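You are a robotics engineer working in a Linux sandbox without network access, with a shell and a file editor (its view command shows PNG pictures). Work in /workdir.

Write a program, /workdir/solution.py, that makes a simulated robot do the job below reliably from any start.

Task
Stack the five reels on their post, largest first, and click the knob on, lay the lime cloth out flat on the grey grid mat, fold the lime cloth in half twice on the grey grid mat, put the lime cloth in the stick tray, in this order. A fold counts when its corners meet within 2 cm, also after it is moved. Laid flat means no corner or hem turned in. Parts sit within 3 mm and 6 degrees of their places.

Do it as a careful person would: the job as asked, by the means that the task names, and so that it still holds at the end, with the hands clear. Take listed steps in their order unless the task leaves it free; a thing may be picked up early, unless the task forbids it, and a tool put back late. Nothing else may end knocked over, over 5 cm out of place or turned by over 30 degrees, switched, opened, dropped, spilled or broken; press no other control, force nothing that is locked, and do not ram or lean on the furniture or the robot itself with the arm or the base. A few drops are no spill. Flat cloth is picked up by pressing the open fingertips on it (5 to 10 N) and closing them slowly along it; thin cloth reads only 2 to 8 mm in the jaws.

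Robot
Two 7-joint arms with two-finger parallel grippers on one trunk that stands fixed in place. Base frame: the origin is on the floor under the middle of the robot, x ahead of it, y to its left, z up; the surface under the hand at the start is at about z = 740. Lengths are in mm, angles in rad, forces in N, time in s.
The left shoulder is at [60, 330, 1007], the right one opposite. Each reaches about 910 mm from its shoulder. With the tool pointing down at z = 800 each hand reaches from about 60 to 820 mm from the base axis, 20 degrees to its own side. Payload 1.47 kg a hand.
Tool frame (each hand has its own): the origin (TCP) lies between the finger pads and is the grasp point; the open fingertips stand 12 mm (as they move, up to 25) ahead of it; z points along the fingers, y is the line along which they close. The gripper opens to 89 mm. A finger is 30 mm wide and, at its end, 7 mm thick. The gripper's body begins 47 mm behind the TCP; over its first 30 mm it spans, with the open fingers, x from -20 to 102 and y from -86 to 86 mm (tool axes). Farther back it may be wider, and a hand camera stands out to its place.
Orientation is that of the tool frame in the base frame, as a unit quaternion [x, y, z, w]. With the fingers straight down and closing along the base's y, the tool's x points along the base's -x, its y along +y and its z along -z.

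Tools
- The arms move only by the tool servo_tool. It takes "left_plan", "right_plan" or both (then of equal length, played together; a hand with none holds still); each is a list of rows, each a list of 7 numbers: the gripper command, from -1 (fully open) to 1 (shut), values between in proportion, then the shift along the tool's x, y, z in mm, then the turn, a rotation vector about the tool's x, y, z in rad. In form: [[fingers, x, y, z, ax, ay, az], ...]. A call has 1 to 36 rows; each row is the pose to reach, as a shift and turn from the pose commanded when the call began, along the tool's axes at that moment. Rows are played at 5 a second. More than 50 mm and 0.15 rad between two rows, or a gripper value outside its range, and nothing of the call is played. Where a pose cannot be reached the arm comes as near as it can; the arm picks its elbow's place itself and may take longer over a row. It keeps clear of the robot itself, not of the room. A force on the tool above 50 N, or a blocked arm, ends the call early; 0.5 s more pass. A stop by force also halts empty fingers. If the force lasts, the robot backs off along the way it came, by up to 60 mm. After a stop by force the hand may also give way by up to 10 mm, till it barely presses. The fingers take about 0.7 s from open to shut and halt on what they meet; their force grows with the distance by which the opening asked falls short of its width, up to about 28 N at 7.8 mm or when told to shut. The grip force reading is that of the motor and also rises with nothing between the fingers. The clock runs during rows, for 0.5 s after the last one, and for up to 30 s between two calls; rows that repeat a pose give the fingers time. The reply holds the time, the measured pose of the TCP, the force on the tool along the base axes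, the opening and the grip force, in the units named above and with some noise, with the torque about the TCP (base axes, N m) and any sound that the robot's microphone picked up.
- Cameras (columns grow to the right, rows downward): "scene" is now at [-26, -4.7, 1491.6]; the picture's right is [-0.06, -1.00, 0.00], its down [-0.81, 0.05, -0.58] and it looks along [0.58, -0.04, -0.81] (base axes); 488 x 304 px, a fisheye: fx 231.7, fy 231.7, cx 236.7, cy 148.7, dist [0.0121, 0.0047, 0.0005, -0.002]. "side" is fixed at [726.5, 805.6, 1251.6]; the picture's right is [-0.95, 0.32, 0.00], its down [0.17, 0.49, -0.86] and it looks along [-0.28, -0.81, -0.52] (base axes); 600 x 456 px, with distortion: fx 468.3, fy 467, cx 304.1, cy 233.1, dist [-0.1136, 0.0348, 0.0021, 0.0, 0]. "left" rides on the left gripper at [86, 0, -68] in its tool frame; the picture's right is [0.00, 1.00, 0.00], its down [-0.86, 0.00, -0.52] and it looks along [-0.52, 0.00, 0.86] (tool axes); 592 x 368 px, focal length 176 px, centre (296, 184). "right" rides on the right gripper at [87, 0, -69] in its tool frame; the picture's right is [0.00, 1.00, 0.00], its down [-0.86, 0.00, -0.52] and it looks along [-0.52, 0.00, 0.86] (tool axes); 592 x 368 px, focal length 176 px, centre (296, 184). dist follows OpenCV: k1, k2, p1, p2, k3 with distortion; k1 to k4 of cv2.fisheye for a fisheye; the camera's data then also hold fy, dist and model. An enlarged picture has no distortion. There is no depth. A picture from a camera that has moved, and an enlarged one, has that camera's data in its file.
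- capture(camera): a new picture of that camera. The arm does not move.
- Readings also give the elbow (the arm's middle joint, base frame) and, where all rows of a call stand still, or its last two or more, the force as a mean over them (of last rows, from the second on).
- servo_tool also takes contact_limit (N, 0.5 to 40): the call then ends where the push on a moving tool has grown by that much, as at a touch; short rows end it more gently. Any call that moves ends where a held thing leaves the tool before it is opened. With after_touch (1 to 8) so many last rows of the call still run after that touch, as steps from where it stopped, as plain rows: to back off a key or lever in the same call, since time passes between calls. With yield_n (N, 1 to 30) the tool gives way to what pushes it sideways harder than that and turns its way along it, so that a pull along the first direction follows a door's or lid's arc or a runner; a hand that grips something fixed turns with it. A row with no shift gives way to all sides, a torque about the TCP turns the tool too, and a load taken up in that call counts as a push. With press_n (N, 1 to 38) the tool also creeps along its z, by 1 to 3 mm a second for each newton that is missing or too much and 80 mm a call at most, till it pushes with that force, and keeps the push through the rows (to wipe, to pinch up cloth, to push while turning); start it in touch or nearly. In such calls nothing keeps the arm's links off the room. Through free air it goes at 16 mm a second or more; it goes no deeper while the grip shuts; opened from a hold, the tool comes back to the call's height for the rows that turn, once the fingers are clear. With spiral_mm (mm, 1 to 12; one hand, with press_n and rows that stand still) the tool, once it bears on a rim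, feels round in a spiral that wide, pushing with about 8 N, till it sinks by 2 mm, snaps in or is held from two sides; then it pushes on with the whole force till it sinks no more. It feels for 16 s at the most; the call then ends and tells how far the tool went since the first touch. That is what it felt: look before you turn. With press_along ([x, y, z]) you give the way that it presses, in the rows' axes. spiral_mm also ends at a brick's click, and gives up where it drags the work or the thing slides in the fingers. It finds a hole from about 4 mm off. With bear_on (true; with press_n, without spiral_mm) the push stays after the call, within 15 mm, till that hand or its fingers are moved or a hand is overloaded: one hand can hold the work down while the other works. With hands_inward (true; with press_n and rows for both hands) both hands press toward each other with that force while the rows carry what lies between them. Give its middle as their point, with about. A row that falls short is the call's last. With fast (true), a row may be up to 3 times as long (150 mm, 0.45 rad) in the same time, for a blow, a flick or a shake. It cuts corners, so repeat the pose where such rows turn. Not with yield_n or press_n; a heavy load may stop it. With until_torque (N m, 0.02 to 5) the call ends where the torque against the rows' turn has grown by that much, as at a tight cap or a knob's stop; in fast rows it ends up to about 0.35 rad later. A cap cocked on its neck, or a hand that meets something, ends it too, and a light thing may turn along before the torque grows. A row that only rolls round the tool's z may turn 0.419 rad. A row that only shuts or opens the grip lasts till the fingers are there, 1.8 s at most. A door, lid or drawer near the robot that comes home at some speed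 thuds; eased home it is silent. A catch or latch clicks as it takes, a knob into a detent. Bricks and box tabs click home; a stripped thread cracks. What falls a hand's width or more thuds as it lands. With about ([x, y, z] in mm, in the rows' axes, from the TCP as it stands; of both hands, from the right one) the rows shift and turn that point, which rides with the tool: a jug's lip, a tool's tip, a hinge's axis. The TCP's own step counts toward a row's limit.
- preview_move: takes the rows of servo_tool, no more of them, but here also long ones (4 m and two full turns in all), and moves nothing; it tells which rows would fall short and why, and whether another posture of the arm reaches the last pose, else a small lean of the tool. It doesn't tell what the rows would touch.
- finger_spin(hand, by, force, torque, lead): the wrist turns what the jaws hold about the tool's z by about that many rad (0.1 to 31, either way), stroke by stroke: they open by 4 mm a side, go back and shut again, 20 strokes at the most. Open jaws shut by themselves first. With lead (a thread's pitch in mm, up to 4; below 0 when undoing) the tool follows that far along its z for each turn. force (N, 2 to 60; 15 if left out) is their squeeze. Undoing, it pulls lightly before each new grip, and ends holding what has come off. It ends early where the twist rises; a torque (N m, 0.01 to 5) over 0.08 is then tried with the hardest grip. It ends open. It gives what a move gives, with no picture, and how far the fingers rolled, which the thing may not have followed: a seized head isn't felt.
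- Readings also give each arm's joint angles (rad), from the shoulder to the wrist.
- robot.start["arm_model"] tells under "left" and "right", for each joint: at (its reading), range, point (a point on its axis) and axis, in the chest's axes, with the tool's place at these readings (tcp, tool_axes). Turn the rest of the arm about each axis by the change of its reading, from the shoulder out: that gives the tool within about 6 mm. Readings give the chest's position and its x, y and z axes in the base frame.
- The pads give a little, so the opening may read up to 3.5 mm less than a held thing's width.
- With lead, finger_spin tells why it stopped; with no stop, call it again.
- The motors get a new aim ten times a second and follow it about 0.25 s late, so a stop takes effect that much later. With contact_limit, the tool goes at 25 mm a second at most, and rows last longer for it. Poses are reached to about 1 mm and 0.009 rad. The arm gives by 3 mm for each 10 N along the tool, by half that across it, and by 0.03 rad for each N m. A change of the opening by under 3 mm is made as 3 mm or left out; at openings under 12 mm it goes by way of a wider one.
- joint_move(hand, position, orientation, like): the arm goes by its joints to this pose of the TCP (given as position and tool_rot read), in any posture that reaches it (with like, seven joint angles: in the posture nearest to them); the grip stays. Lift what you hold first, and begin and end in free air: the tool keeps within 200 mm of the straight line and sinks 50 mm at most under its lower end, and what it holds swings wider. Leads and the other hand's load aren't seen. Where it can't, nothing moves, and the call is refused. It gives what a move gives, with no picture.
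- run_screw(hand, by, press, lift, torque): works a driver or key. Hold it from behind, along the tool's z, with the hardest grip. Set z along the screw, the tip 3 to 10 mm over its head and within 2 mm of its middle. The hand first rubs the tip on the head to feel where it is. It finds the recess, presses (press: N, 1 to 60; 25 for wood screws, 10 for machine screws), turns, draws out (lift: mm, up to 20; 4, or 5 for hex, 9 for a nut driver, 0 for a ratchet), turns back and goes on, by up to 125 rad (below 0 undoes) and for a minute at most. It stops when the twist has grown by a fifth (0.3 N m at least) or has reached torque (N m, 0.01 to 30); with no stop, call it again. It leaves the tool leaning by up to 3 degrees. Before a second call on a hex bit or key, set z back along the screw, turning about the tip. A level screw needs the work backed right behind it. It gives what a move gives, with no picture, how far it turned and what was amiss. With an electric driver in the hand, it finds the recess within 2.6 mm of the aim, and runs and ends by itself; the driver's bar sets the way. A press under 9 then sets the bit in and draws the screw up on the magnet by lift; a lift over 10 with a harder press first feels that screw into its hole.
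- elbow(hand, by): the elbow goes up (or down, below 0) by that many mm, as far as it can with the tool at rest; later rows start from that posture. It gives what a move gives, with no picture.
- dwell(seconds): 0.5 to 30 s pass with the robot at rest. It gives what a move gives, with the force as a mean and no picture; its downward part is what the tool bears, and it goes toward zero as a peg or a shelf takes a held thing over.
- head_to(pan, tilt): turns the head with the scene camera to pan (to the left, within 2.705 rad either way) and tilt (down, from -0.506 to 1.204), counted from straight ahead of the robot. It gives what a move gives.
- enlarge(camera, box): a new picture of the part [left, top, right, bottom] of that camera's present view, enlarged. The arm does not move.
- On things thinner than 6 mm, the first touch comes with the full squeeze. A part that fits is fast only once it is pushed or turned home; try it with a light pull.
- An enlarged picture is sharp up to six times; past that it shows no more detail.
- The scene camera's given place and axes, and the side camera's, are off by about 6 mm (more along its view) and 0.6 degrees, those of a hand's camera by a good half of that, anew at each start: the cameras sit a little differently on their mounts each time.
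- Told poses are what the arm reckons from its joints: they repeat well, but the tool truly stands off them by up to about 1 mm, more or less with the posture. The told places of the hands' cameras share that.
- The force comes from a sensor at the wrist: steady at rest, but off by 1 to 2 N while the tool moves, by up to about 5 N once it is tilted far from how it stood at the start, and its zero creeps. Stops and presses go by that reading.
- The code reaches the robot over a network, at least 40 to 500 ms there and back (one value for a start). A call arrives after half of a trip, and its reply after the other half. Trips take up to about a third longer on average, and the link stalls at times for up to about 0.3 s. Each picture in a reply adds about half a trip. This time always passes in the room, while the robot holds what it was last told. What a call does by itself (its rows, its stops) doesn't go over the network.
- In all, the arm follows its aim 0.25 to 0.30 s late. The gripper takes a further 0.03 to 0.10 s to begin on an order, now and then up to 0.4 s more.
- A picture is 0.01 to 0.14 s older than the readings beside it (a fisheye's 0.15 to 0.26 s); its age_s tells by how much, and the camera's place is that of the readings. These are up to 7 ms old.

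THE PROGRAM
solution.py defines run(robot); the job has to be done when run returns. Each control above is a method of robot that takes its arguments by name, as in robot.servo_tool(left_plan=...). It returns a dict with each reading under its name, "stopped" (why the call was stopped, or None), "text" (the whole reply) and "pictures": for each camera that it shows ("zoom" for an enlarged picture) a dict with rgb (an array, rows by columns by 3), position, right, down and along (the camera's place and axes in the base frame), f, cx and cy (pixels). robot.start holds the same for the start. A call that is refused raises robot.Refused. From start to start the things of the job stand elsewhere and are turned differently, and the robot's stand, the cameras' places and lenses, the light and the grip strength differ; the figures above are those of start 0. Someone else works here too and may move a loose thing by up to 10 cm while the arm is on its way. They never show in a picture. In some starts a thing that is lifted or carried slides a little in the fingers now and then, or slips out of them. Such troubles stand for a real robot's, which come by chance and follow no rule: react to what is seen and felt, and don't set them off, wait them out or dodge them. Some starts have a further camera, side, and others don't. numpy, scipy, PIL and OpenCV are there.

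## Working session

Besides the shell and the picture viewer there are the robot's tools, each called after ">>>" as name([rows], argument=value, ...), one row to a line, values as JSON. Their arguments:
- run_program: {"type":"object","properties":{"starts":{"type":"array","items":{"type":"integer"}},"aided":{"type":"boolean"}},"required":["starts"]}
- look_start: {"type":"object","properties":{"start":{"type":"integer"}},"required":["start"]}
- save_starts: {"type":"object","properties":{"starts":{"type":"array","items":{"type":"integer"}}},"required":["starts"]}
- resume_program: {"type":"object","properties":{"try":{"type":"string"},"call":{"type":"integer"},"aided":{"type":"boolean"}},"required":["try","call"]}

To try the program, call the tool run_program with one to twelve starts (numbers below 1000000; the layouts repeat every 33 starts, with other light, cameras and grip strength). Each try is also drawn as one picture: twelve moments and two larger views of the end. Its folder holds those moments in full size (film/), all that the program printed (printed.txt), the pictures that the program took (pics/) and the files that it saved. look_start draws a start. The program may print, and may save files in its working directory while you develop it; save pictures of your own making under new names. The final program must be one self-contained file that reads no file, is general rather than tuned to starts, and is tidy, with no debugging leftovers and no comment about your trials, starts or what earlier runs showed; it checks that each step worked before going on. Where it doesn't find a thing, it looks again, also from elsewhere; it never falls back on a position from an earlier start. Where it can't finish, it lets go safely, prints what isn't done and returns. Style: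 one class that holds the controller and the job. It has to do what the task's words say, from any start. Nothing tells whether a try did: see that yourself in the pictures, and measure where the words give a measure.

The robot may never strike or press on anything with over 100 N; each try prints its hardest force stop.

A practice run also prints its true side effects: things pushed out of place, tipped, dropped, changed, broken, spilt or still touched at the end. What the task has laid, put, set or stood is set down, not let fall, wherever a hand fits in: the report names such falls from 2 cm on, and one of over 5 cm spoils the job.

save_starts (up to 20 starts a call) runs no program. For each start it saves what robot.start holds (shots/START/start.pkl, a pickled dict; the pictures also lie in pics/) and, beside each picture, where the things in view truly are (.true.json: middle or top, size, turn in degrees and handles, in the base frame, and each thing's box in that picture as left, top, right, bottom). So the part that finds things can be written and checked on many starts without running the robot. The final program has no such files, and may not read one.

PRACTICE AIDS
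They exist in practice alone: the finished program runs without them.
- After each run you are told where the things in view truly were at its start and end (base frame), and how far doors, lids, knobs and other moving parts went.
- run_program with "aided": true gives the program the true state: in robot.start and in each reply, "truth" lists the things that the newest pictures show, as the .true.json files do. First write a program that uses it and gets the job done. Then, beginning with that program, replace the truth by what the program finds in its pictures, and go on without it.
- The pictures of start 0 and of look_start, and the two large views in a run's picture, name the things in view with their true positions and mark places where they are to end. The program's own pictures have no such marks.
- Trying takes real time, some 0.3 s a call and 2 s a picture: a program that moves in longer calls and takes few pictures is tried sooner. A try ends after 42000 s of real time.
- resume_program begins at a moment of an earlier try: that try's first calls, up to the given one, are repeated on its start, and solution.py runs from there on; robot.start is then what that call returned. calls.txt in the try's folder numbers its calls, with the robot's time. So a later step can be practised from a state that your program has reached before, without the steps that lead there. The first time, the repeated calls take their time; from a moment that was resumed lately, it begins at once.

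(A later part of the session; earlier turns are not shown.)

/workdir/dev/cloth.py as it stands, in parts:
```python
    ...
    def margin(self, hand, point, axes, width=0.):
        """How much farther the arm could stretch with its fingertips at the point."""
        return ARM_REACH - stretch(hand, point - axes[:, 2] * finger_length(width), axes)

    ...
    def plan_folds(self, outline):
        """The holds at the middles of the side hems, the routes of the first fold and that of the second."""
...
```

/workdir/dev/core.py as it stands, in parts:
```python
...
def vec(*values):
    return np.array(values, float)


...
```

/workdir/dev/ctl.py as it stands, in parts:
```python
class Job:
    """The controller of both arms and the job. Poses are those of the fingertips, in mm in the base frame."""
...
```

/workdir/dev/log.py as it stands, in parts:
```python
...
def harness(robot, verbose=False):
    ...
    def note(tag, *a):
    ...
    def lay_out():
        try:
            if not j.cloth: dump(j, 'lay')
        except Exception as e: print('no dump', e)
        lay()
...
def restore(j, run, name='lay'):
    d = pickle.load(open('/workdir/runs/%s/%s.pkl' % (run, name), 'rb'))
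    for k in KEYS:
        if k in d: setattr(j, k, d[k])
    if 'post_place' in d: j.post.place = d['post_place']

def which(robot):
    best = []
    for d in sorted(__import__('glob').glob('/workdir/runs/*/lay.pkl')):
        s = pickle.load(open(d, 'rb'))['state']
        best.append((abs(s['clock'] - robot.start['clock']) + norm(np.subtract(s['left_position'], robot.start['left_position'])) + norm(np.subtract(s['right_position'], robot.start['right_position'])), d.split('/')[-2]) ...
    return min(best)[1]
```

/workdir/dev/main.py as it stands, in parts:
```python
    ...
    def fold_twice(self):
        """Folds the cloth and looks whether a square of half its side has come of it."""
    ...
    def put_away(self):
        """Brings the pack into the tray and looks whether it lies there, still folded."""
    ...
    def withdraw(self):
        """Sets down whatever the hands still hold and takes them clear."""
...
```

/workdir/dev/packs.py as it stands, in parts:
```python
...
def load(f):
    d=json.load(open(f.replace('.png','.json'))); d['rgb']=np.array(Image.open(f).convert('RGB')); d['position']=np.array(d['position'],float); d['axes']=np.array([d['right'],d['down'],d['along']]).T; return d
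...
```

```bash
cd /workdir && cat dev/core.py dev/ctl.py dev/log.py dev/e43.py dev/e52.py
```

```text
"""Stack the reels, click the knob on, fold the lime cloth twice and put it in the tray."""
from functools import partial
from itertools import combinations, product
from types import SimpleNamespace

import cv2
import numpy as np
from scipy import ndimage
from scipy.optimize import least_squares
from scipy.spatial.transform import Rotation

HANDS = ('left', 'right')
SHOULDER = {'left': np.array([60., 330., 1007.]), 'right': np.array([60., -330., 1007.])}
X, Y, Z = np.eye(3)
TABLE = 740.
MAT = TABLE + 2
MAT_SIDE, TRAY_SIDE, CLOTH_SIDE = 372., 230., 302.
WALL_BEHIND_MAT = 305.
REEL_HEIGHT, KNOB_HEIGHT, KNOB_RADIUS = 16., 20., 12.
BASE_RADIUS, BASE_TOP, ROD_RADIUS, ROD_TOP = 40., TABLE + 16, 4.6, TABLE + 108
TRAY_RIM, TRAVEL = TABLE + 24, ROD_TOP + 70
WORKPLACE = np.array([620., -110., TABLE]), (420, 620)
OPEN, PINCH_WIDTH, DRAG_WIDTH, SPARE = 89., 40., 20., 16.
WRIST, ARM_REACH = 247., 638.
rad = np.radians

WHITE, DARK, GREY, WOOD = (232, 228, 220), (35, 33, 30), (150, 150, 150), (196, 145, 92)
REELS = (('purple reel', 29, (140, 45, 150)), ('orange reel', 25.5, (235, 120, 40)), ('red reel', 22, (225, 52, 66)),
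         ('teal reel', 18.5, (70, 175, 165)), ('pink reel', 15, (235, 120, 175)))


def vec(*values):
    return np.array(values, float)


def at(point, z):
    """The point, brought to the height z."""
    return vec(point[0], point[1], z)


def norm(v):
    return float(np.linalg.norm(v))


def unit(v):
    return v / np.linalg.norm(v)


def heading(v):
    return float(np.arctan2(v[1], v[0]))


def along(angle):
    return vec(np.cos(angle), np.sin(angle), 0)


def wrap(angle):
    return (angle + np.pi) % (2 * np.pi) - np.pi


def turn(axis, angle):
    """The matrix of a rotation about the axis."""
    return cv2.Rodrigues(np.asarray(axis, float) * float(angle))[0]


def frame(azimuth, tilt=0.):
    """Tool axes with the camera toward the azimuth and the fingers tilted that way from straight down."""
    c, s, ct, st = np.cos(azimuth), np.sin(azimuth), np.cos(tilt), np.sin(tilt)
    return np.array([[ct * c, s, st * c], [ct * s, -c, st * s], [st, 0, -ct]])


def finger_length(width):
    """How far the fingertips stand ahead of the TCP at this opening."""
    return float(np.sqrt(55 ** 2 - (width / 2 - 9.035) ** 2) - 30.04)


def stretch(hand, tcp, axes):
    """Distance that the arm has to span for this pose."""
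    wrist = tcp - WRIST * axes[:, 2] - SHOULDER[hand]
    ahead = wrist @ axes[:, 2]
    return float(np.hypot(ahead, norm(wrist - ahead * axes[:, 2]) - 76))


def hand_spheres(width):
    """The gripper, its camera and the wrist as spheres (x, y, z, radius) in the tool frame."""
    tip, half = finger_length(width), width / 2
    spheres = [(86, 0, -68, 20), (65, 0, -100, 10), (-35, 0, -100, 22)]
    spheres += [(0, 0, z, 50) for z in (-125, -165, -205, -245)]
    for side in (-1, 1):
        spheres += [(x, side * (half + 4), tip - 4, 5) for x in (-11, 0, 11)]
        spheres += [(x, side * (half + 7), tip - back, 8) for x in (-8, 8) for back in (16, 30, 44)]
        spheres += [(0, side * (half + 24), -45, 18), (0, side * 12, -70, 22), (0, side * 32, -85, 26)]
    return np.array(spheres, float)


def forward_kinematics(model, joints):
    """Tool pose, joint axes and points on them, in the chest's frame."""
    rotation, shift, axes, points = np.eye(3), np.zeros(3), [], []
    for axis, point, change in zip(np.array(model['axis']), np.array(model['point']), joints - model['at']):
        axes.append(rotation @ axis)
        points.append(rotation @ point + shift)
        step = turn(unit(axis), change)
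        shift = rotation @ (point - step @ point) + shift
        rotation = rotation @ step
    return rotation @ model['tcp'] + shift, rotation @ np.array(model['tool_axes']).T, np.array(axes), np.array(points)


def project(picture, points):
    """Pixel columns and rows of base-frame points."""
    local = (np.asarray(points, float) - picture['position']) @ picture['axes']
    x, y, z = local[..., 0], local[..., 1], local[..., 2]
    if picture.get('model') == 'fisheye':
        radius = np.hypot(x, y) + 1e-9
        angle = np.arctan2(radius, z)
        scale = angle * np.polyval([*picture['dist'][::-1], 1], angle ** 2) / radius
    else:
        scale = 1 / np.maximum(z, 1e-3)
    return picture['cx'] + picture['f'] * x * scale, picture['cy'] + picture['f'] * y * scale


def onto_plane(origin, points, z):
    """Where the rays from the origin through the points meet the height z."""
    rays = np.asarray(points, float) - origin
    return origin + rays * ((z - origin[2]) / rays[..., 2])[..., None]


def sample(picture, points):
    """Colours at a two-dimensional array of base-frame points; NaN outside the picture."""
    u, v = project(picture, points)
    return cv2.remap(picture['rgb'].astype(np.float32), u.astype(np.float32), v.astype(np.float32),
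                     cv2.INTER_LINEAR, borderValue=(np.nan,) * 3)


class Job:
    """The controller of both arms and the job. Poses are those of the fingertips, in mm in the base frame."""

    def __init__(self, robot):
        self.robot = robot
        self.state = robot.start
        self.model = robot.start['arm_model']
        self.chest = np.array(robot.start['chest position'])
        self.opening = {hand: OPEN for hand in HANDS}
        self.mount = {hand: np.zeros(6) for hand in HANDS}
        self.parked = set()
        self.mat = self.tray = self.cloth = self.carried = None
        self.post = SimpleNamespace(name='post', radius=BASE_RADIUS, height=ROD_TOP - TABLE, place=None, likeness=post_likeness)
        self.reels = [SimpleNamespace(name=name, radius=radius, height=REEL_HEIGHT, place=None, axis=Z,
                                      likeness=partial(reel_likeness, radius=radius, colour=colour),
                                      edge=(REEL_HEIGHT, radius - 3.2, np.log(np.divide(WHITE, colour))))
                      for name, radius, colour in REELS]
        self.knob = SimpleNamespace(name='knob', radius=KNOB_RADIUS, height=KNOB_HEIGHT, place=None, axis=Z,
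                                    likeness=knob_likeness, edge=(KNOB_HEIGHT / 2, KNOB_RADIUS, None))
        self.mistaken = []
        self.loose = [*self.reels, self.knob]
        self.stacked = 0
        self.snapped = False

    # ---- arms

    def call(self, name, **arguments):
        reply = getattr(self.robot, name)(**arguments)
        if 'left_position' in reply:
            self.state = reply
        self.snapped |= 'snap' in str(reply.get('heard'))
        return reply

    def tcp(self, hand):
        return np.array(self.state[hand + '_position'], float)

    def axes(self, hand):
        return Rotation.from_quat(self.state[hand + '_tool_rot']).as_matrix()

    def width(self, hand):
        return self.state[hand + '_grip_width']

    def tip(self, hand):
        return self.tcp(hand) + self.axes(hand)[:, 2] * finger_length(self.opening[hand])

    def play(self, paths, **options):
        """Plays equally long lists of (TCP, axes, opening); returns why it was stopped, if it was."""
        self.parked -= set(paths)
        for first in range(0, len(next(iter(paths.values()))), 36):
            plans = {}
            for hand, path in paths.items():
                origin, axes, rows = self.tcp(hand), self.axes(hand), path[first:first + 36]
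                plans[hand + '_plan'] = [
                    [float(np.clip(1 - 2 * width / OPEN, -1, 1)), *((point - origin) @ axes).tolist(),
                     *Rotation.from_matrix(axes.T @ goal).as_rotvec().tolist()] for point, goal, width in rows]
                self.opening[hand] = rows[-1][2]
            stopped = self.call('servo_tool', **plans, **options)['stopped']
            if stopped:
                return stopped
        return None

    def move(self, routes, step=30., **options):
        """Leads the fingertips of one or both hands along lists of (point, axes)."""
        now = {hand: (self.tip(hand), self.axes(hand)) for hand in routes}
        paths = {hand: [] for hand in routes}
        for goals in zip(*routes.values()):
            goals = dict(zip(routes, goals))
            turns = {hand: Rotation.from_matrix(now[hand][1].T @ goals[hand][1]).as_rotvec() for hand in routes}
            count = 1 + int(max(max(norm(goals[h][0] - now[h][0]) / step, norm(turns[h]) / .11) for h in routes))
            for hand, path in paths.items():
                width = self.opening[hand]
                for share in np.arange(1, count + 1) / count:
                    axes = now[hand][1] @ turn(turns[hand], share)
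                    point = now[hand][0] + (goals[hand][0] - now[hand][0]) * share
                    path.append((point - axes[:, 2] * finger_length(width), axes, width))
            now = goals
        return self.play(paths, **options)

    def go(self, hand, point, axes=None, step=30., **options):
        return self.move({hand: [(point, self.axes(hand) if axes is None else axes)]}, step, **options)

    def grip(self, widths, rows=1, **options):
        """Sets the openings with the arms standing still."""
        return self.play({hand: [(self.tcp(hand), self.axes(hand), width)] * rows
                          for hand, width in widths.items()}, **options)

    def posture(self, hand, point, axes):
        """Joint angles with the elbow up that put the fingertips at the point, or None."""
        tcp = point - axes[:, 2] * finger_length(self.opening[hand])
        if stretch(hand, tcp, axes) > ARM_REACH:
            return None
        model, side = self.model[hand], 1 if hand == 'right' else -1
        outward = heading(tcp - WRIST * axes[:, 2] - SHOULDER[hand])
        roll = wrap(outward - np.arctan2(axes[0, 1], -axes[1, 1]))
        joints = vec(side * outward, .4, 0, 1.8, 0, .9 if axes[2, 2] < -.45 else -.4, side * roll)
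        low, high = np.array(model['range']).T + [[.08], [-.08]]
        low[3] = .45
        for _ in range(40):
            place, rotation, joint_axes, points = forward_kinematics(model, joints)
            error = np.r_[(tcp - self.chest - place) / 300, Rotation.from_matrix(axes @ rotation.T).as_rotvec()]
            if norm(error) < 2e-3:
                return joints
            jacobian = np.vstack([np.cross(joint_axes, place - points).T / 300, joint_axes.T])
            jacobian[:, 2] = 0
            change = jacobian.T @ np.linalg.solve(jacobian @ jacobian.T + 1e-3 * np.eye(6), error)
            joints = np.clip(joints + change * min(1, .4 / np.abs(change).max()), low, high)
        return None

    def within_reach(self, hand, point, axes):
        """The point, drawn toward the shoulder as far as the arm's length asks for."""
        inward = unit(at(SHOULDER[hand] - point, 0))
        while stretch(hand, point - axes[:, 2] * finger_length(self.opening[hand]), axes) > ARM_REACH - 4:
            point = point + 3 * inward
        return point

    def rise(self, *hands):
        """Lifts the hands to where they pass over everything."""
        routes = {}
        for hand in hands:
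            tip, axes = self.tip(hand), self.axes(hand)
            if tip[2] < TRAVEL - 15:
                routes[hand] = [(self.within_reach(hand, at(tip, z), axes), axes)
                                for z in (min(tip[2] + 45, TRAVEL), TRAVEL)]
        if routes:
            self.move(routes)

    def fly(self, hand, point, axes):
        """Goes over everything to the point and arrives, if it can, in the posture with the elbow up."""
        self.rise(hand)
        self.parked.discard(hand)
        above = at(point, max(point[2], TRAVEL))
        easier = unit(at(SHOULDER[hand] - point, 0)) * np.sign(250 - self.margin(hand, above, axes)) + Z / 4
        for elbow_up, detour in product((True, False), (0, 60, 130, 200)):
            via = self.within_reach(hand, above + detour * easier, axes)
            joints = self.posture(hand, via, axes)
            if joints is None:
                continue
            try:
                self.call('joint_move', hand=hand, **({'like': joints.tolist()} if elbow_up else {}),
                          position=(via - axes[:, 2] * finger_length(self.opening[hand])).tolist(),
                          orientation=Rotation.from_matrix(axes).as_quat().tolist())
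            except self.robot.Refused:
                self.note('refused', hand, None, via, joints)
                continue
            if detour or point[2] < TRAVEL:
                self.move({hand: [(self.within_reach(hand, goal, axes), axes) for goal in (above, point)]})
            return
        raise RuntimeError('the %s arm finds no way to a pose' % hand)

    def park(self, *hands):
        """Takes the hands to the sides, out of each other's way and out of the head's view."""
        self.rise(*hands)
        for hand in set(hands) - self.parked:
            outward = rad(65 if hand == 'left' else -65)
            self.fly(hand, at(SHOULDER[hand] + 330 * along(outward), 1040), frame(outward))
            self.parked.add(hand)

    def use(self, hand):
        """Makes room for this hand by parking the other."""
        self.park(*(other for other in HANDS if other != hand))

    def obstacles(self, skip=None):
        """Everything that stands on the table as upright cylinders (x, y, radius, top)."""
        cylinders = [(*part.place[:2], part.radius, TABLE + part.height)
                     for part in self.loose if part is not skip and part.place is not None]
        if skip is not self.post:
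            cylinders += [(*self.post.place[:2], radius, top) for radius, top in (
                (BASE_RADIUS, BASE_TOP), (self.reels[0].radius, BASE_TOP + self.stacked * REEL_HEIGHT), (KNOB_RADIUS, ROD_TOP + 12))]
        centre, yaw = self.tray
        for side in yaw + np.arange(4) * np.pi / 2:
            for offset in np.linspace(-110, 110, 19):
                cylinders.append((*(centre + 110 * along(side) + offset * along(side + np.pi / 2))[:2], 7, TRAY_RIM))
        return np.array(cylinders)

    def clearance(self, point, axes, width, cylinders):
        """Least distance from the hand, with its fingertips at the point, to the cylinders and the wall."""
        spheres = hand_spheres(width)
        centres = point + (spheres[:, :3] - Z * finger_length(width)) @ axes.T
        beside = np.linalg.norm(centres[:, None, :2] - cylinders[:, :2], axis=2) - cylinders[:, 2]
        above = centres[:, None, 2] - cylinders[:, 3]
        gaps = np.hypot(np.maximum(beside, 0), np.maximum(above, 0)) - spheres[:, 3:]
        return min(gaps.min(), (self.mat[0] + WALL_BEHIND_MAT - centres[:, 0] - spheres[:, 3]).min())

    # ---- cameras

    def corrected(self, camera, picture):
        """The picture with its axes as a matrix and, for a hand's camera, with the calibrated mount."""
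        picture = dict(picture, position=np.array(picture['position'], float),
                       axes=np.array([picture['right'], picture['down'], picture['along']], float).T)
        if camera in HANDS:
            tool, mount = self.axes(camera), self.mount[camera]
            picture['position'] += tool @ mount[:3]
            picture['axes'] = turn(tool @ mount[3:], 1) @ picture['axes']
        return picture

    def look(self, camera, point, radius):
        """An enlarged picture of the disc with this radius round the point."""
        if camera == 'scene':
            view = self.head_view
        else:
            view, tool = dict(self.hand_view[camera]), self.axes(camera)
            view.update(position=self.tcp(camera) + tool @ view['position'], axes=tool @ view['axes'])
        u, v = project(view, [point + radius * along(angle) for angle in np.arange(12) * np.pi / 6])
        rows, columns = view['rgb'].shape[:2]
        box = np.clip([u.min(), v.min(), u.max(), v.max()], 0, [columns - 12, rows - 12, columns, rows])
        box[2:] = np.maximum(box[2:], box[:2] + 12)
        reply = self.call('enlarge', camera=camera, box=[int(round(edge)) for edge in box])
        return self.corrected(camera, reply['pictures']['zoom'])

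    def note_hand_cameras(self):
        """Keeps where each hand's camera is told to sit in its tool frame."""
        self.hand_view = {}
        for hand in HANDS:
            view, tool = self.corrected(hand, self.call('capture', camera=hand)['pictures'][hand]), self.axes(hand)
            self.hand_view[hand] = dict(view, position=(view['position'] - self.tcp(hand)) @ tool,
                                        axes=tool.T @ view['axes'])

    def turn_head(self, pan, tilt):
        self.call('head_to', pan=pan, tilt=tilt)
        self.call('dwell', seconds=.5)
        self.head_view = self.corrected('scene', self.call('capture', camera='scene')['pictures']['scene'])


TN = lambda n: {'knob': 'post knob', 'post': 'ribbon post'}.get(n, n.replace(' reel', ' satin reel'))
def harness(robot, verbose=False):
    j = Dev(robot); line = []; aided = 'truth' in robot.start
    def true(n): return vec(*j.T[TN(n)]['centre']) if TN(n) in j.T else vec(0, 0, 0)
    def cloth(o):
        t = j.T.get('lime cloth')
        if not t or not aided: return ''
        C = np.array(t['own_corners']); g = max(norm(p - q) for p in C for q in C); return 'open %.2f top %d gap %.0f %s' % (t['lies_open'], t['top_z'], g, (C[[0, 3, 2]] - C[1])[:, :2].astype(int).tolist() if g < 90 else '')
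    def note(tag, *a):
        if tag == 'part': line.append('%s %s%.0f/%.0f r%.0f %.2f' % (a[0].name[:3], a[3][0], *np.degrees(a[4:6]), a[6], a[1]))
        if tag == 'held': line.append('held %.2f %s' % (a[1], a[2] - a[3]))
        if tag == 'rod': line.append('rod %.2f %s' % (a[0], (a[1] - a[2])[:2]))
        if tag == 'gap':
            line.append('gap %.1f' % a[0])
            if a[0] > 5: print(*line); line.clear()
        if tag == 'seated':
            if verbose or len(line) > 4: print(*line)
            line.clear()
        if tag == 'press': print('p%d %s %.1f f%.0f' % (a[0], j.state.get('heard'), j.tip(a[1])[2], j.state[a[1] + '_ft_force'][2]), end='; ')
        if tag == 'refused': print('REFUSED', a[0], a[2].round())
        if tag == 'tray' and (a[0] < .5 or verbose): print('tray %.2f' % a[0], a[1][:2])
        if tag == 'lost': print(*line, 'LOST', a[0].name); line.clear()
        if tag in ('cloth', 'pack', 'stowed') and a[0]:
            o = a[0]; C = corners_of(o, along(yaw_of(o)))
            if tag == 'cloth' and o.area < 280 ** 2: print('c%.0f' % np.sqrt(o.area), end=' ')
            else: print(tag, '%.0f' % np.sqrt(o.area), np.linalg.norm(C - np.roll(C, 1, 0), axis=1).round().astype(int), 'yaw %.0f' % np.degrees(yaw_of(o)), (o.centre - (j.tray[0] if tag == 'stowed' else j.mat))[:2].round().astype(int), cloth(o))
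            j.n += 1; Image.fromarray(j.shots[-1]['pic']['rgb']).save('v%02d_%s.png' % (j.n, tag))
        if tag == 'F1' and aided:
            j.call('capture', camera='scene'); C = np.array(j.T['lime cloth']['own_corners']); C = C[np.argsort(-C[:, 1])]; print('F1', (C - j.mat)[:, :2].round().astype(int).tolist())
        if tag == 'say': print(*a, end='; ')
        if tag == 'error':
            import traceback, sys; print(*line, 'ERR', [(f.name, f.lineno) for f in traceback.extract_tb(sys.exc_info()[2])][1:6])
    j.note = note; look = j.look
    def spy(cam, p, r):
        pic = look(cam, p, r); j.shots.append(dict(tag=r, cam=cam, pic=pic, T=dict(j.T), at=p)); return pic
    pinch = j.pinch
    def pinch_spy(holds):
        r = pinch(holds)
        if not r: print('pinch failed')
        return r
    j.pinch = pinch_spy
    j.look = spy; lay = j.lay_out
    def lay_out():
        try:
            if not j.cloth: dump(j, 'lay')
        except Exception as e: print('no dump', e)
        lay()
    j.lay_out = lay_out
    return j
KEYS = 'model chest opening mount parked mat tray cloth post reels knob loose stacked hand_view head_view T'.split()
def dump(j, name):
    d = {k: getattr(j, k) for k in KEYS if k not in ('post', 'reels', 'knob')}; d['post_place'] = j.post.place; d['state'] = {k: v for k, v in j.state.items() if k != 'pictures'}
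    pickle.dump(d, open(name + '.pkl', 'wb')); print(name, 'at call', j.calls)
def restore(j, run, name='lay'):
    d = pickle.load(open('/workdir/runs/%s/%s.pkl' % (run, name), 'rb'))
    for k in KEYS:
        if k in d: setattr(j, k, d[k])
    if 'post_place' in d: j.post.place = d['post_place']

def which(robot):
    best = []
    for d in sorted(__import__('glob').glob('/workdir/runs/*/lay.pkl')):
        s = pickle.load(open(d, 'rb'))['state']
        best.append((abs(s['clock'] - robot.start['clock']) + norm(np.subtract(s['left_position'], robot.start['left_position'])) + norm(np.subtract(s['right_position'], robot.start['right_position'])), d.split('/')[-2]))
    return min(best)[1]


def run(robot):
    j = harness(robot); j.run(); pickle.dump(j.shots, open('shots.pkl', 'wb'))

def run(robot):
    j = harness(robot); restore(j, RUN); j.opening = dict(left=18, right=OPEN); j.parked = set()
    j.cloth = j.view_cloth(j.mat + vec(-30, -50, 0), 150); j.note('pack', j.cloth)
    move = j.move; n = []
    def spy(routes, *a, **k):
        if a == (12,) and not n: n.append(1); print('jaws', j.width('left'))
        r = move(routes, *a, **k)
        if a == (12,): j.call('capture', camera='scene'); C = np.array(j.T['lime cloth']['own_corners']); print('jaws', j.width('left'), (C[[0, 3, 2]] - C[1])[:, :2].astype(int).tolist())
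        return r
    j.move = spy; j.put_away()
```

```bash
cd /workdir && cat dev/e45.py; echo ----; cat dev/aid.py; echo ----; cat dev/offline.py dev/packs.py dev/seq.py dev/lib.py; ls runs/097_start187; tail -5 runs/097_start187/printed.txt
```

```text
def which(robot):
    best = []
    for d in sorted(__import__('glob').glob('/workdir/runs/*/lay.pkl')):
        s = pickle.load(open(d, 'rb'))['state']
        best.append((abs(s['clock'] - robot.start['clock']) + norm(np.subtract(s['left_position'], robot.start['left_position'])) + norm(np.subtract(s['right_position'], robot.start['right_position'])), d.split('/')[-2]))
    print(min(best)); return min(best)[1]
def run(robot):
    j = harness(robot); restore(j, which(robot))
    try: j.lay_out(); j.fold_twice(); j.put_away()
    except RuntimeError as e: j.note('error'); print(e)
    j.withdraw()
----
import pickle, time, json
from PIL import Image
np.set_printoptions(precision=1, suppress=True, linewidth=200)
class Dev(Job):
    T = {}; shots = []; n = 0; calls = 0
    def __init__(self, robot):
        super().__init__(robot); self.t0 = time.time()
        if self.model is None: self.model = pickle.load(open('/workdir/shots/0/start.pkl', 'rb'))['arm_model']
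        for t in robot.start.get('truth', []): self.T[t['name'] + ('_top' if 'top' in t else '')] = t
        for h in HANDS:
            if robot.start[h + '_grip_width'] < 80: self.opening[h] = robot.start[h + '_grip_width'] if robot.start[h + '_grip_width'] > 10 else 0
    def call(self, name, **k):
        self.calls += 1; r = super().call(name, **k)
        for t in r.get('truth', []): self.T[t['name'] + ('_top' if 'top' in t else '')] = t
        if r.get('stopped') and 'changed by as much' not in r['stopped']: print('  stop:', name, r['stopped'][:80])
        if 'out of reach' in r['text']: print('  SHORT', name, [l for l in r['text'].split('\n') if 'out of reach' in l][0][:100])
        return r
    def keep(self, tag, cam, pic):
        self.shots.append(dict(tag=tag, cam=cam, pic=pic, T=dict(self.T), tcp=self.tcp(cam) if cam in HANDS else None, tool=self.axes(cam) if cam in HANDS else None))
        self.n += 1; Image.fromarray(pic['rgb']).save('v%02d_%s.png' % (self.n, tag.replace(' ', '_')))
        pickle.dump(self.shots, open('shots.pkl', 'wb'))
    def side(self, P, size, tag):
        c = self.robot.start['pictures'].get('side')
        if c is None: return
        d = P - c['position']; x, y, z = d @ c['right'], d @ c['down'], d @ c['along']
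        u, v, half = c['cx'] + c['f'] * x / z, c['cy'] + c['f'] * y / z, c['f'] * size / 2 / norm(d)
        z = self.call('enlarge', camera='side', box=[int(max(u - half, 0)), int(max(v - half * .7, 0)), int(min(u + half, 600)), int(min(v + half * .7, 456))])['pictures']['zoom']
        self.n += 1; Image.fromarray(z['rgb']).save('v%02d_%s.png' % (self.n, tag))
    def C(self, msg=None, fresh=True):
        if fresh: self.call('capture', camera='side' if 'side' in self.robot.start['pictures'] else 'scene')
        t = self.T['lime cloth']; C = np.array(t['own_corners'])
        if msg: print(msg, C.astype(int).tolist(), 'gap %.0f' % max(norm(p - q) for p in C for q in C), 'top', t['top_z'], t['lies_open'])
        return C
    def aided_scene(self):
        self.note_hand_cameras(); self.park(*HANDS); self.turn_head(-.15, .9); T = self.T
        self.post.place = at(T['ribbon post']['centre'], TABLE); self.mat = vec(*T['grey grid mat_top']['top']); self.tray = (vec(*T['stick tray_top']['top']), rad((T['stick tray_top']['yaw'] + 45) % 90 - 45))
        self.loose = []; self.stacked = 5
    def layout(self):
        best = []
        for s in range(33):
            e = []
            for cam in ('scene', 'side', 'left', 'right'):
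                try: T = json.load(open(f'/workdir/shots/{s}/pics/000_{cam}.true.json'))['things']
                except OSError: continue
                e += [norm(np.subtract(t['centre'], self.T[t['name']]['centre'])) for t in T if 'reel' in t['name'] and t['name'] in self.T]
            best.append((np.median(e), s))
        return min(best)[1]
    def st(self, msg): print(msg, *['%s %.1f/%.0f' % (h[0], self.width(h), self.state[h + '_grip_force']) for h in HANDS])
----
import sys; sys.path.insert(0,'/workdir')
import pickle, numpy as np, solution as S
from lay import layout
class R: pass
def job(s):
    r=R(); r.start=pickle.load(open(f'/workdir/shots/{s}/start.pkl','rb')); j=S.Job(r); T=layout(s)
    j.mat=S.vec(*T['grey grid mat_top']['top']); t=T.get('stick tray_top'); j.tray=(S.vec(*t['top']),S.rad((t['yaw']+45)%90-45)); j.post=S.vec(*T['ribbon post']['centre']); j.stacked=5
    return j,T
class Square:
    def __init__(s,c): s.centre=c
    def corners(s,a): return s.centre+151*np.array([[-1,1,0],[-1,-1,0],[1,-1,0],[1,1,0]])
    def rim(s,p,o): return p
if __name__=='__main__':
  for s in range(33):
    j,T=job(s); print(s,end=' '); j.plan_folds(Square(j.mat+[-15,18,0]))
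import sys,glob,json; sys.path.insert(0,'/workdir/dev')
from lib import *
from PIL import Image
def load(f):
    d=json.load(open(f.replace('.png','.json'))); d['rgb']=np.array(Image.open(f).convert('RGB')); d['position']=np.array(d['position'],float); d['axes']=np.array([d['right'],d['down'],d['along']]).T; return d
def tile(f,z,half=105,sc=1.5,label=''):
    p=load(f); c=onto_plane(p['position'],p['position']+p['axes']@np.array([(p['rgb'].shape[1]/2-p['cx'])/p['f'],(p['rgb'].shape[0]/2-p['cy'])/p['f'],1]),z)
    o=outline_of(*top_view([p],c,300)); col,_=top_view([p],o.centre,half,sc)
    im=np.nan_to_num(col[::-1,::-1]); g=np.median(im[lime(im)],0)[1]
    im=np.ascontiguousarray(np.clip((im-g*.45)*(215/g/.55),0,255).astype(np.uint8)); cv2.putText(im,label,(2,14),0,.5,(255,0,0),2); return im,o
if __name__=='__main__':
    T=[]
    for d in sorted(glob.glob('/workdir/runs/%s_start*'%sys.argv[1])):
        fs=sorted(glob.glob(d+'/pics/*_zoom.png'),key=lambda f:int(f.split('/')[-1].split('_')[0]))
        T+=[tile(fs[-3],746,label=d[-3:])[0],tile(fs[-1],748)[0]]
    while len(T)%4: T.append(T[0]*0)
    R=[np.hstack(T[i:i+4]) for i in range(0,len(T),4)]
    Image.fromarray(np.vstack(R[:3])).save('/workdir/pics/m.png')
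    if R[3:]: Image.fromarray(np.vstack(R[3:])).save('/workdir/pics/m2.png')
import sys; sys.path.insert(0,'/workdir/dev')
from packs import *
def seq(run,mat,skip=0,n=15):
    T=[]
    for f in sorted(glob.glob('/workdir/runs/%s/pics/*_zoom.png'%run),key=lambda f:int(f.split("/")[-1].split("_")[0]))[-n:][:15]:
        col,_=top_view([load(f)],vec(*mat,744),250,.5); im=np.nan_to_num(col[::-1,::-1]); m=lime(im); g=np.median(im[m],0)[1] if m.any() else 150
        im=np.ascontiguousarray(np.clip((im-g*.3)*(200/g/.7),0,255).astype(np.uint8)); cv2.putText(im,f.split('/')[-1][:3],(2,14),0,.5,(255,0,0),2); T.append(im)
    while len(T)%5: T.append(T[0]*0)
    Image.fromarray(np.vstack([np.hstack(T[i:i+5]) for i in range(0,len(T),5)])).save('/workdir/pics/m.png')
seq(sys.argv[1],(float(sys.argv[2])+20,float(sys.argv[3])),n=int(sys.argv[4]))
import pickle, sys, glob
src = ''.join(open('/workdir/dev/%s.py' % n).read() for n in ('core', 'vis'))
exec(src)
from PIL import Image
np.set_printoptions(precision=1, suppress=True, linewidth=200)
def save(img, name='/workdir/pics/m.png'):
    Image.fromarray(np.clip(np.nan_to_num(img), 0, 255).astype(np.uint8)).save(name)
def mosaic(pics, z=756):
    xs, ys = np.arange(230, 1000.), np.arange(-680, 480.)
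    x, y = np.meshgrid(xs, ys, indexing='ij'); places = np.stack([x, y, np.full_like(x, z)], -1)
    out = np.full(places.shape, np.nan, np.float32); best = np.full(x.shape, -1e9)
    for p in pics:
        c = sample(p, places); u, v = project(p, places); h, w = p['rgb'].shape[:2]
        m = np.minimum(np.minimum(u, w - u), np.minimum(v, h - v)); take = (m > best) & ~np.isnan(c[..., 0])
        out[take] = c[take]; best[take] = m[take]
    return out, places
calls.txt
film
film.png
lay.pkl
pics
printed.txt
shots.pkl
solution.py
v01_cloth.png
v02_cloth.png
v03_pack.png
v04_stowed.png
cloth 298 [303 301 301 303] yaw -0 [-14  17] open 1.00 top 745 gap 432 
still [  -5   -6   -1  -25   -6 -118  -81  -67]; F1 [[-26, 190], [-30, 184], [-26, -113], [-27, -116]]
pack 152 [161 148 146 155] yaw -5 [-100  -51] open 0.27 top 770 gap 21 [[-10, -19], [-13, -17], [-1, -3]]
  SHORT servo_tool left hand out of reach, approached as far as the arm can: row 22 (row 22: the arm is stretched; shor
stowed 149 [154 146 155 147] yaw 3 [ 3 -4] open 0.27 top 765 gap 12 [[6, -7], [-6, -9], [-1, -3]]
```

```bash
cd /workdir && for d in runs/097_start*; do echo $d $(grep -E '^(pack|stowed)' $d/printed.txt | cut -c1-130); done; cat > dev/e53.py <<'E'

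def run(robot):
    j = harness(robot); restore(j, which(robot)); plan = j.plan_folds
    def spy(o):
        h, r, s = plan(o); print('end', (s[-1][0] - j.mat)[:2].round(), 'z-axes', [np.round(a[:, 2], 2).tolist() for _, a in s[1::2]], 'margins', [int(j.margin('left', p, a, 18)) for p, a in s[1::2]]); return h, r, s
    j.plan_folds = spy
    try: j.lay_out(); j.fold_twice(); j.put_away()
    except RuntimeError as e: j.note('error'); print(e)
    j.withdraw()
E
cat > /tmp/o.py <<'E'
import sys; sys.path.insert(0,'/workdir')
import pickle, numpy as np, solution as S, glob
class R: pass
for d in sorted(glob.glob('/workdir/runs/097_start*')):
    r=R(); r.start=pickle.load(open('/workdir/shots/0/start.pkl','rb')); j=S.Job(r); S.restore(j,d.split('/')[-1])
    c=j.mat+S.vec(-15,18,0); t=np.linspace(-151,151,150)
    sh=pickle.load(open(d+'/shots.pkl','rb'))
    img=np.zeros((500,500,3),np.float32)
    corners=c+151*np.array([[-1,1,0],[-1,-1,0],[1,-1,0],[1,1,0]])
    S.corners_of=lambda o,a: corners; S.rim_of=lambda o,p,w: p
    h,ro,s=j.plan_folds(S.SimpleNamespace(centre=c))
    print(d[-3:], j.mat.round(), 'end',(s[-1][0]-j.mat)[:2].round(), [np.round(a[:,2],2).tolist() for _,a in (s[3],s[7],s[-1])], [int(j.margin('left',p,a,18)) for p,a in s[1::2]])
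E
python3 /tmp/o.py
```

```text
runs/097_start162 pack 153 [165 150 151 152] yaw 1 [-34 -50] open 0.27 top 769 gap 10 [[1, -4], [-8, 0], [0, -5]] stowed 152 [149 156 147 150] yaw 12 [-4 -5] open 0.28 top 764 gap 15 [[2, 1], [-11, 0], [3, -4]]
runs/097_start163 pack 152 [164 148 152 151] yaw 2 [-99 -52] open 0.27 top 767 gap 7 [[2, -1], [-5, 1], [1, -3]] stowed 149 [147 154 157 145] yaw 15 [ -2 -10] open 0.27 top 766 gap 12 [[7, 3], [-5, 1], [2, -1]]
runs/097_start164 pack 152 [162 145 151 153] yaw -1 [-100 -48] open 0.27 top 770 gap 13 [[-1, -8], [-11, -6], [-1, -3]] stowed 152 [148 154 145 142] yaw -2 [-16 -2] open 0.27 top 766 gap 19 [[-2, -1], [-18, -6], [-2, -7]]
runs/097_start165 pack 152 [165 146 152 153] yaw -1 [ 13 -48] open 0.27 top 770 gap 8 [[0, -7], [-5, -2], [1, -4]] stowed 150 [144 155 144 146] yaw 6 [-8 -7] open 0.27 top 765 gap 11 [[-1, -4], [-10, -2], [1, -2]]
runs/097_start166 pack 152 [162 144 151 154] yaw -4 [-33 -50] open 0.26 top 773 gap 15 [[0, -14], [-10, -11], [0, -4]] stowed 151 [156 146 153 150] yaw -1 [-10 -5] open 0.27 top 765 gap 13 [[6, -7], [-7, -7], [1, -2]]
runs/097_start168 pack 153 [165 146 155 154] yaw -4 [ 13 -53] open 0.27 top 774 gap 14 [[-3, -14], [-9, -9], [0, -4]] stowed 150 [154 143 153 150] yaw 2 [ -5 -10] open 0.27 top 770 gap 12 [[5, -8], [-7, -8], [2, -4]]
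runs/097_start169 pack 153 [164 144 155 154] yaw -3 [-31 -51] open 0.26 top 769 gap 14 [[-1, -14], [-9, -11], [1, -4]] stowed 150 [153 144 153 148] yaw 1 [-8 -2] open 0.26 top 769 gap 14 [[6, -7], [-8, -8], [1, -2]]
runs/097_start183 pack 151 [160 148 152 153] yaw -4 [-78 -50] open 0.26 top 774 gap 16 [[-6, -14], [-9, -13], [-1, -3]] stowed 152 [155 150 157 152] yaw 0 [-6 -2] open 0.27 top 765 gap 11 [[8, -6], [-3, -7], [-2, -2]]
runs/097_start187 pack 152 [161 148 146 155] yaw -5 [-100 -51] open 0.27 top 770 gap 21 [[-10, -19], [-13, -17], [-1, -3]] stowed 149 [154 146 155 147] yaw 3 [ 3 -4] open 0.27 top 765 gap 12 [[6, -7], [-6, -9], [-1, -3]]
runs/097_start193 pack 153 [162 146 154 155] yaw -2 [-99 -51] open 0.27 top 769 gap 13 [[2, -11], [-10, -9], [0, -4]] stowed 150 [154 147 150 149] yaw 7 [-7 -7] open 0.27 top 764 gap 15 [[7, -5], [-8, -7], [0, -3]]
162 [ 636. -153.  742.] end [-90. -92.] [[0.06, 0.1, -0.99], [0.47, 0.03, -0.88], [0.65, -0.27, -0.71]] [66, 9, 5, 22, 51, 104]
163 [ 685. -204.  742.] end [-156.  -89.] [[0.1, 0.05, -0.99], [0.5, -0.03, -0.86], [0.64, -0.29, -0.71]] [53, 11, 10, 12, 22, 74]
164 [ 637. -254.  742.] end [-156.  -91.] [[0.08, 0.02, -1.0], [0.49, -0.09, -0.87], [0.61, -0.31, -0.73]] [57, 12, 5, 8, 11, 53]
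165 [637. -53. 742.] end [-46. -92.] [[0.01, 0.16, -0.99], [0.5, 0.08, -0.86], [0.69, -0.24, -0.69]] [73, 5, 13, 58, 95, 150]
166 [ 635. -156.  742.] end [-90. -92.] [[0.06, 0.1, -0.99], [0.47, 0.03, -0.88], [0.65, -0.27, -0.71]] [66, 8, 13, 21, 49, 102]
168 [636. -56. 742.] end [-46. -92.] [[0.01, 0.16, -0.99], [0.5, 0.08, -0.86], [0.69, -0.24, -0.69]] [73, 5, 13, 57, 93, 149]
169 [ 639. -156.  742.] end [-90. -92.] [[0.06, 0.1, -0.99], [0.47, 0.03, -0.88], [0.65, -0.27, -0.71]] [62, 5, 10, 18, 47, 100]
183 [ 686. -256.  742.] end [-134.  -85.] [[0.23, -0.08, -0.97], [0.5, -0.29, -0.82], [0.35, -0.36, -0.86]] [8, 8, 8, 5, 10, 5]
187 [ 687. -256.  742.] end [-156.  -85.] [[0.17, -0.04, -0.98], [0.45, -0.25, -0.85], [0.33, -0.34, -0.88]] [25, 6, 7, 6, 6, 11]
193 [ 637. -255.  742.] end [-156.  -91.] [[0.08, 0.02, -1.0], [0.49, -0.09, -0.87], [0.61, -0.31, -0.73]] [56, 11, 13, 7, 10, 52]
```

```bash
cd /workdir && for d in runs/097_start* runs/085_start*; do echo $d $(grep -oE 'F1 .*' $d/printed.txt | tail -1) $(grep -E '^(cloth)' $d/printed.txt | tail -1 | cut -c1-50) $(grep -E '^(pack)' $d/printed.txt | grep -oE 'gap.*'); done; sed -n 215,240p runs/097_start187/calls.txt | cut -c1-220
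```

```text
runs/097_start162 F1 [[38, 184], [32, 179], [43, -119], [44, -122]] cloth 298 [302 301 302 302] yaw 0 [-15 19] open 1 gap 10 [[1, -4], [-8, 0], [0, -5]]
runs/097_start163 F1 [[-31, 184], [-37, 180], [-21, -119], [-19, -121]] cloth 297 [304 300 299 302] yaw 1 [-14 19] open 1 gap 7 [[2, -1], [-5, 1], [1, -3]]
runs/097_start164 F1 [[-26, 184], [-28, 180], [-25, -119], [-25, -121]] cloth 298 [301 301 301 303] yaw 0 [-16 19] open 1 gap 13 [[-1, -8], [-11, -6], [-1, -3]]
runs/097_start165 F1 [[84, 184], [80, 179], [86, -119], [87, -122]] cloth 297 [300 300 299 301] yaw 0 [-16 18] open 1 gap 8 [[0, -7], [-5, -2], [1, -4]]
runs/097_start166 F1 [[41, 187], [35, 183], [42, -116], [43, -119]] cloth 298 [303 299 302 301] yaw 0 [-17 18] open 1 gap 15 [[0, -14], [-10, -11], [0, -4]]
runs/097_start168 F1 [[84, 185], [80, 181], [87, -118], [87, -121]] cloth 299 [301 302 303 302] yaw 0 [-15 19] open 1 gap 14 [[-3, -14], [-9, -9], [0, -4]]
runs/097_start169 F1 [[37, 187], [33, 183], [43, -116], [43, -119]] cloth 299 [302 302 304 303] yaw 0 [-16 19] open 1 gap 14 [[-1, -14], [-9, -11], [1, -4]]
runs/097_start183 F1 [[-4, 189], [-8, 183], [-2, -114], [-4, -117]] cloth 298 [304 301 301 302] yaw 0 [-15 19] open 1 gap 16 [[-6, -14], [-9, -13], [-1, -3]]
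runs/097_start187 F1 [[-26, 190], [-30, 184], [-26, -113], [-27, -116]] cloth 298 [303 301 301 303] yaw -0 [-14 17] open gap 21 [[-10, -19], [-13, -17], [-1, -3]]
runs/097_start193 F1 [[-30, 185], [-35, 181], [-23, -118], [-22, -120]] cloth 299 [302 302 302 303] yaw 0 [-14 19] open 1 gap 13 [[2, -11], [-10, -9], [0, -4]]
runs/085_start113 F1 [[55, 161], [54, 159], [65, -137], [64, -139]] gap 10 [[-2, -7], [-8, -6], [-2, -2]]
runs/085_start114 F1 [[-29, 146], [-32, 142], [-24, -157], [-24, -160]] cloth 298 [301 301 302 302] yaw -0 [-16 18] open gap 13 [[3, -12], [-9, -10], [0, -4]]
runs/085_start115 F1 [[41, 185], [36, 180], [43, -118], [43, -121]] cloth 298 [304 301 302 302] yaw -0 [-15 19] open gap 11 [[3, -10], [-8, -7], [0, -5]]
runs/085_start116 F1 [[-41, 185], [-44, 179], [-15, -117], [-16, -120]] cloth 297 [298 302 302 303] yaw 4 [-10 22] open 1 gap 11 [[1, -11], [-7, -9], [0, -4]]
runs/085_start117 F1 [[-2, 189], [-7, 183], [-2, -114], [-3, -118]] cloth 299 [303 302 301 303] yaw -0 [-15 18] open gap 18 [[-4, -17], [-7, -17], [-1, -3]]
runs/085_start118
runs/085_start119 F1 [[85, 179], [84, 176], [84, -119], [83, -123]] cloth 296 [295 290 301 302] yaw 0 [-10 17] open 1 gap 13 [[0, -6], [-10, -8], [-1, -4]]
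runs/085_start120 F1 [[81, 185], [77, 181], [87, -118], [88, -121]] cloth 299 [303 301 302 303] yaw 0 [-16 17] open 1 gap 10 [[3, -4], [-7, -1], [1, -4]]
runs/085_start121 F1 [[-27, 185], [-31, 181], [-23, -118], [-23, -120]] cloth 299 [303 302 302 302] yaw 1 [-15 19] open 1 gap 15 [[-5, -14], [-5, -11], [-1, -3]]
runs/085_start122 F1 [[39, 182], [35, 177], [41, -121], [43, -124]] cloth 298 [305 301 301 303] yaw 0 [-15 18] open 1 gap 9 [[4, 0], [-4, 3], [2, -4]]
runs/085_start123 F1 [[81, 186], [78, 181], [86, -117], [86, -120]] cloth 298 [303 298 301 302] yaw 1 [-15 18] open 1 gap 9 [[0, -9], [-6, -4], [0, -2]]
runs/085_start124 F1 [[39, 185], [34, 181], [43, -118], [43, -121]] cloth 299 [305 303 302 303] yaw -0 [-15 19] open gap 13 [[3, -9], [-9, -6], [0, -3]]
215 304.5 s servo_tool
216 305.7 s servo_tool
217 307.5 s servo_tool
218 311.3 s joint_move
219 312.7 s servo_tool
220 314.9 s joint_move
221 314.9 s enlarge
222 318.0 s joint_move
223 319.9 s servo_tool
224 323.1 s joint_move
225 325.1 s servo_tool
226 326.2 s servo_tool
227 326.3 s enlarge
228 326.4 s enlarge
229 327.6 s servo_tool
230 329.1 s servo_tool
231 341.1 s servo_tool
232 341.9 s servo_tool
233 349.7 s servo_tool
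234 352.1 s servo_tool
235 353.1 s servo_tool
236 354.7 s servo_tool
237 356.3 s servo_tool
238 358.9 s joint_move
239 359.0 s capture
240 366.8 s servo_tool
```

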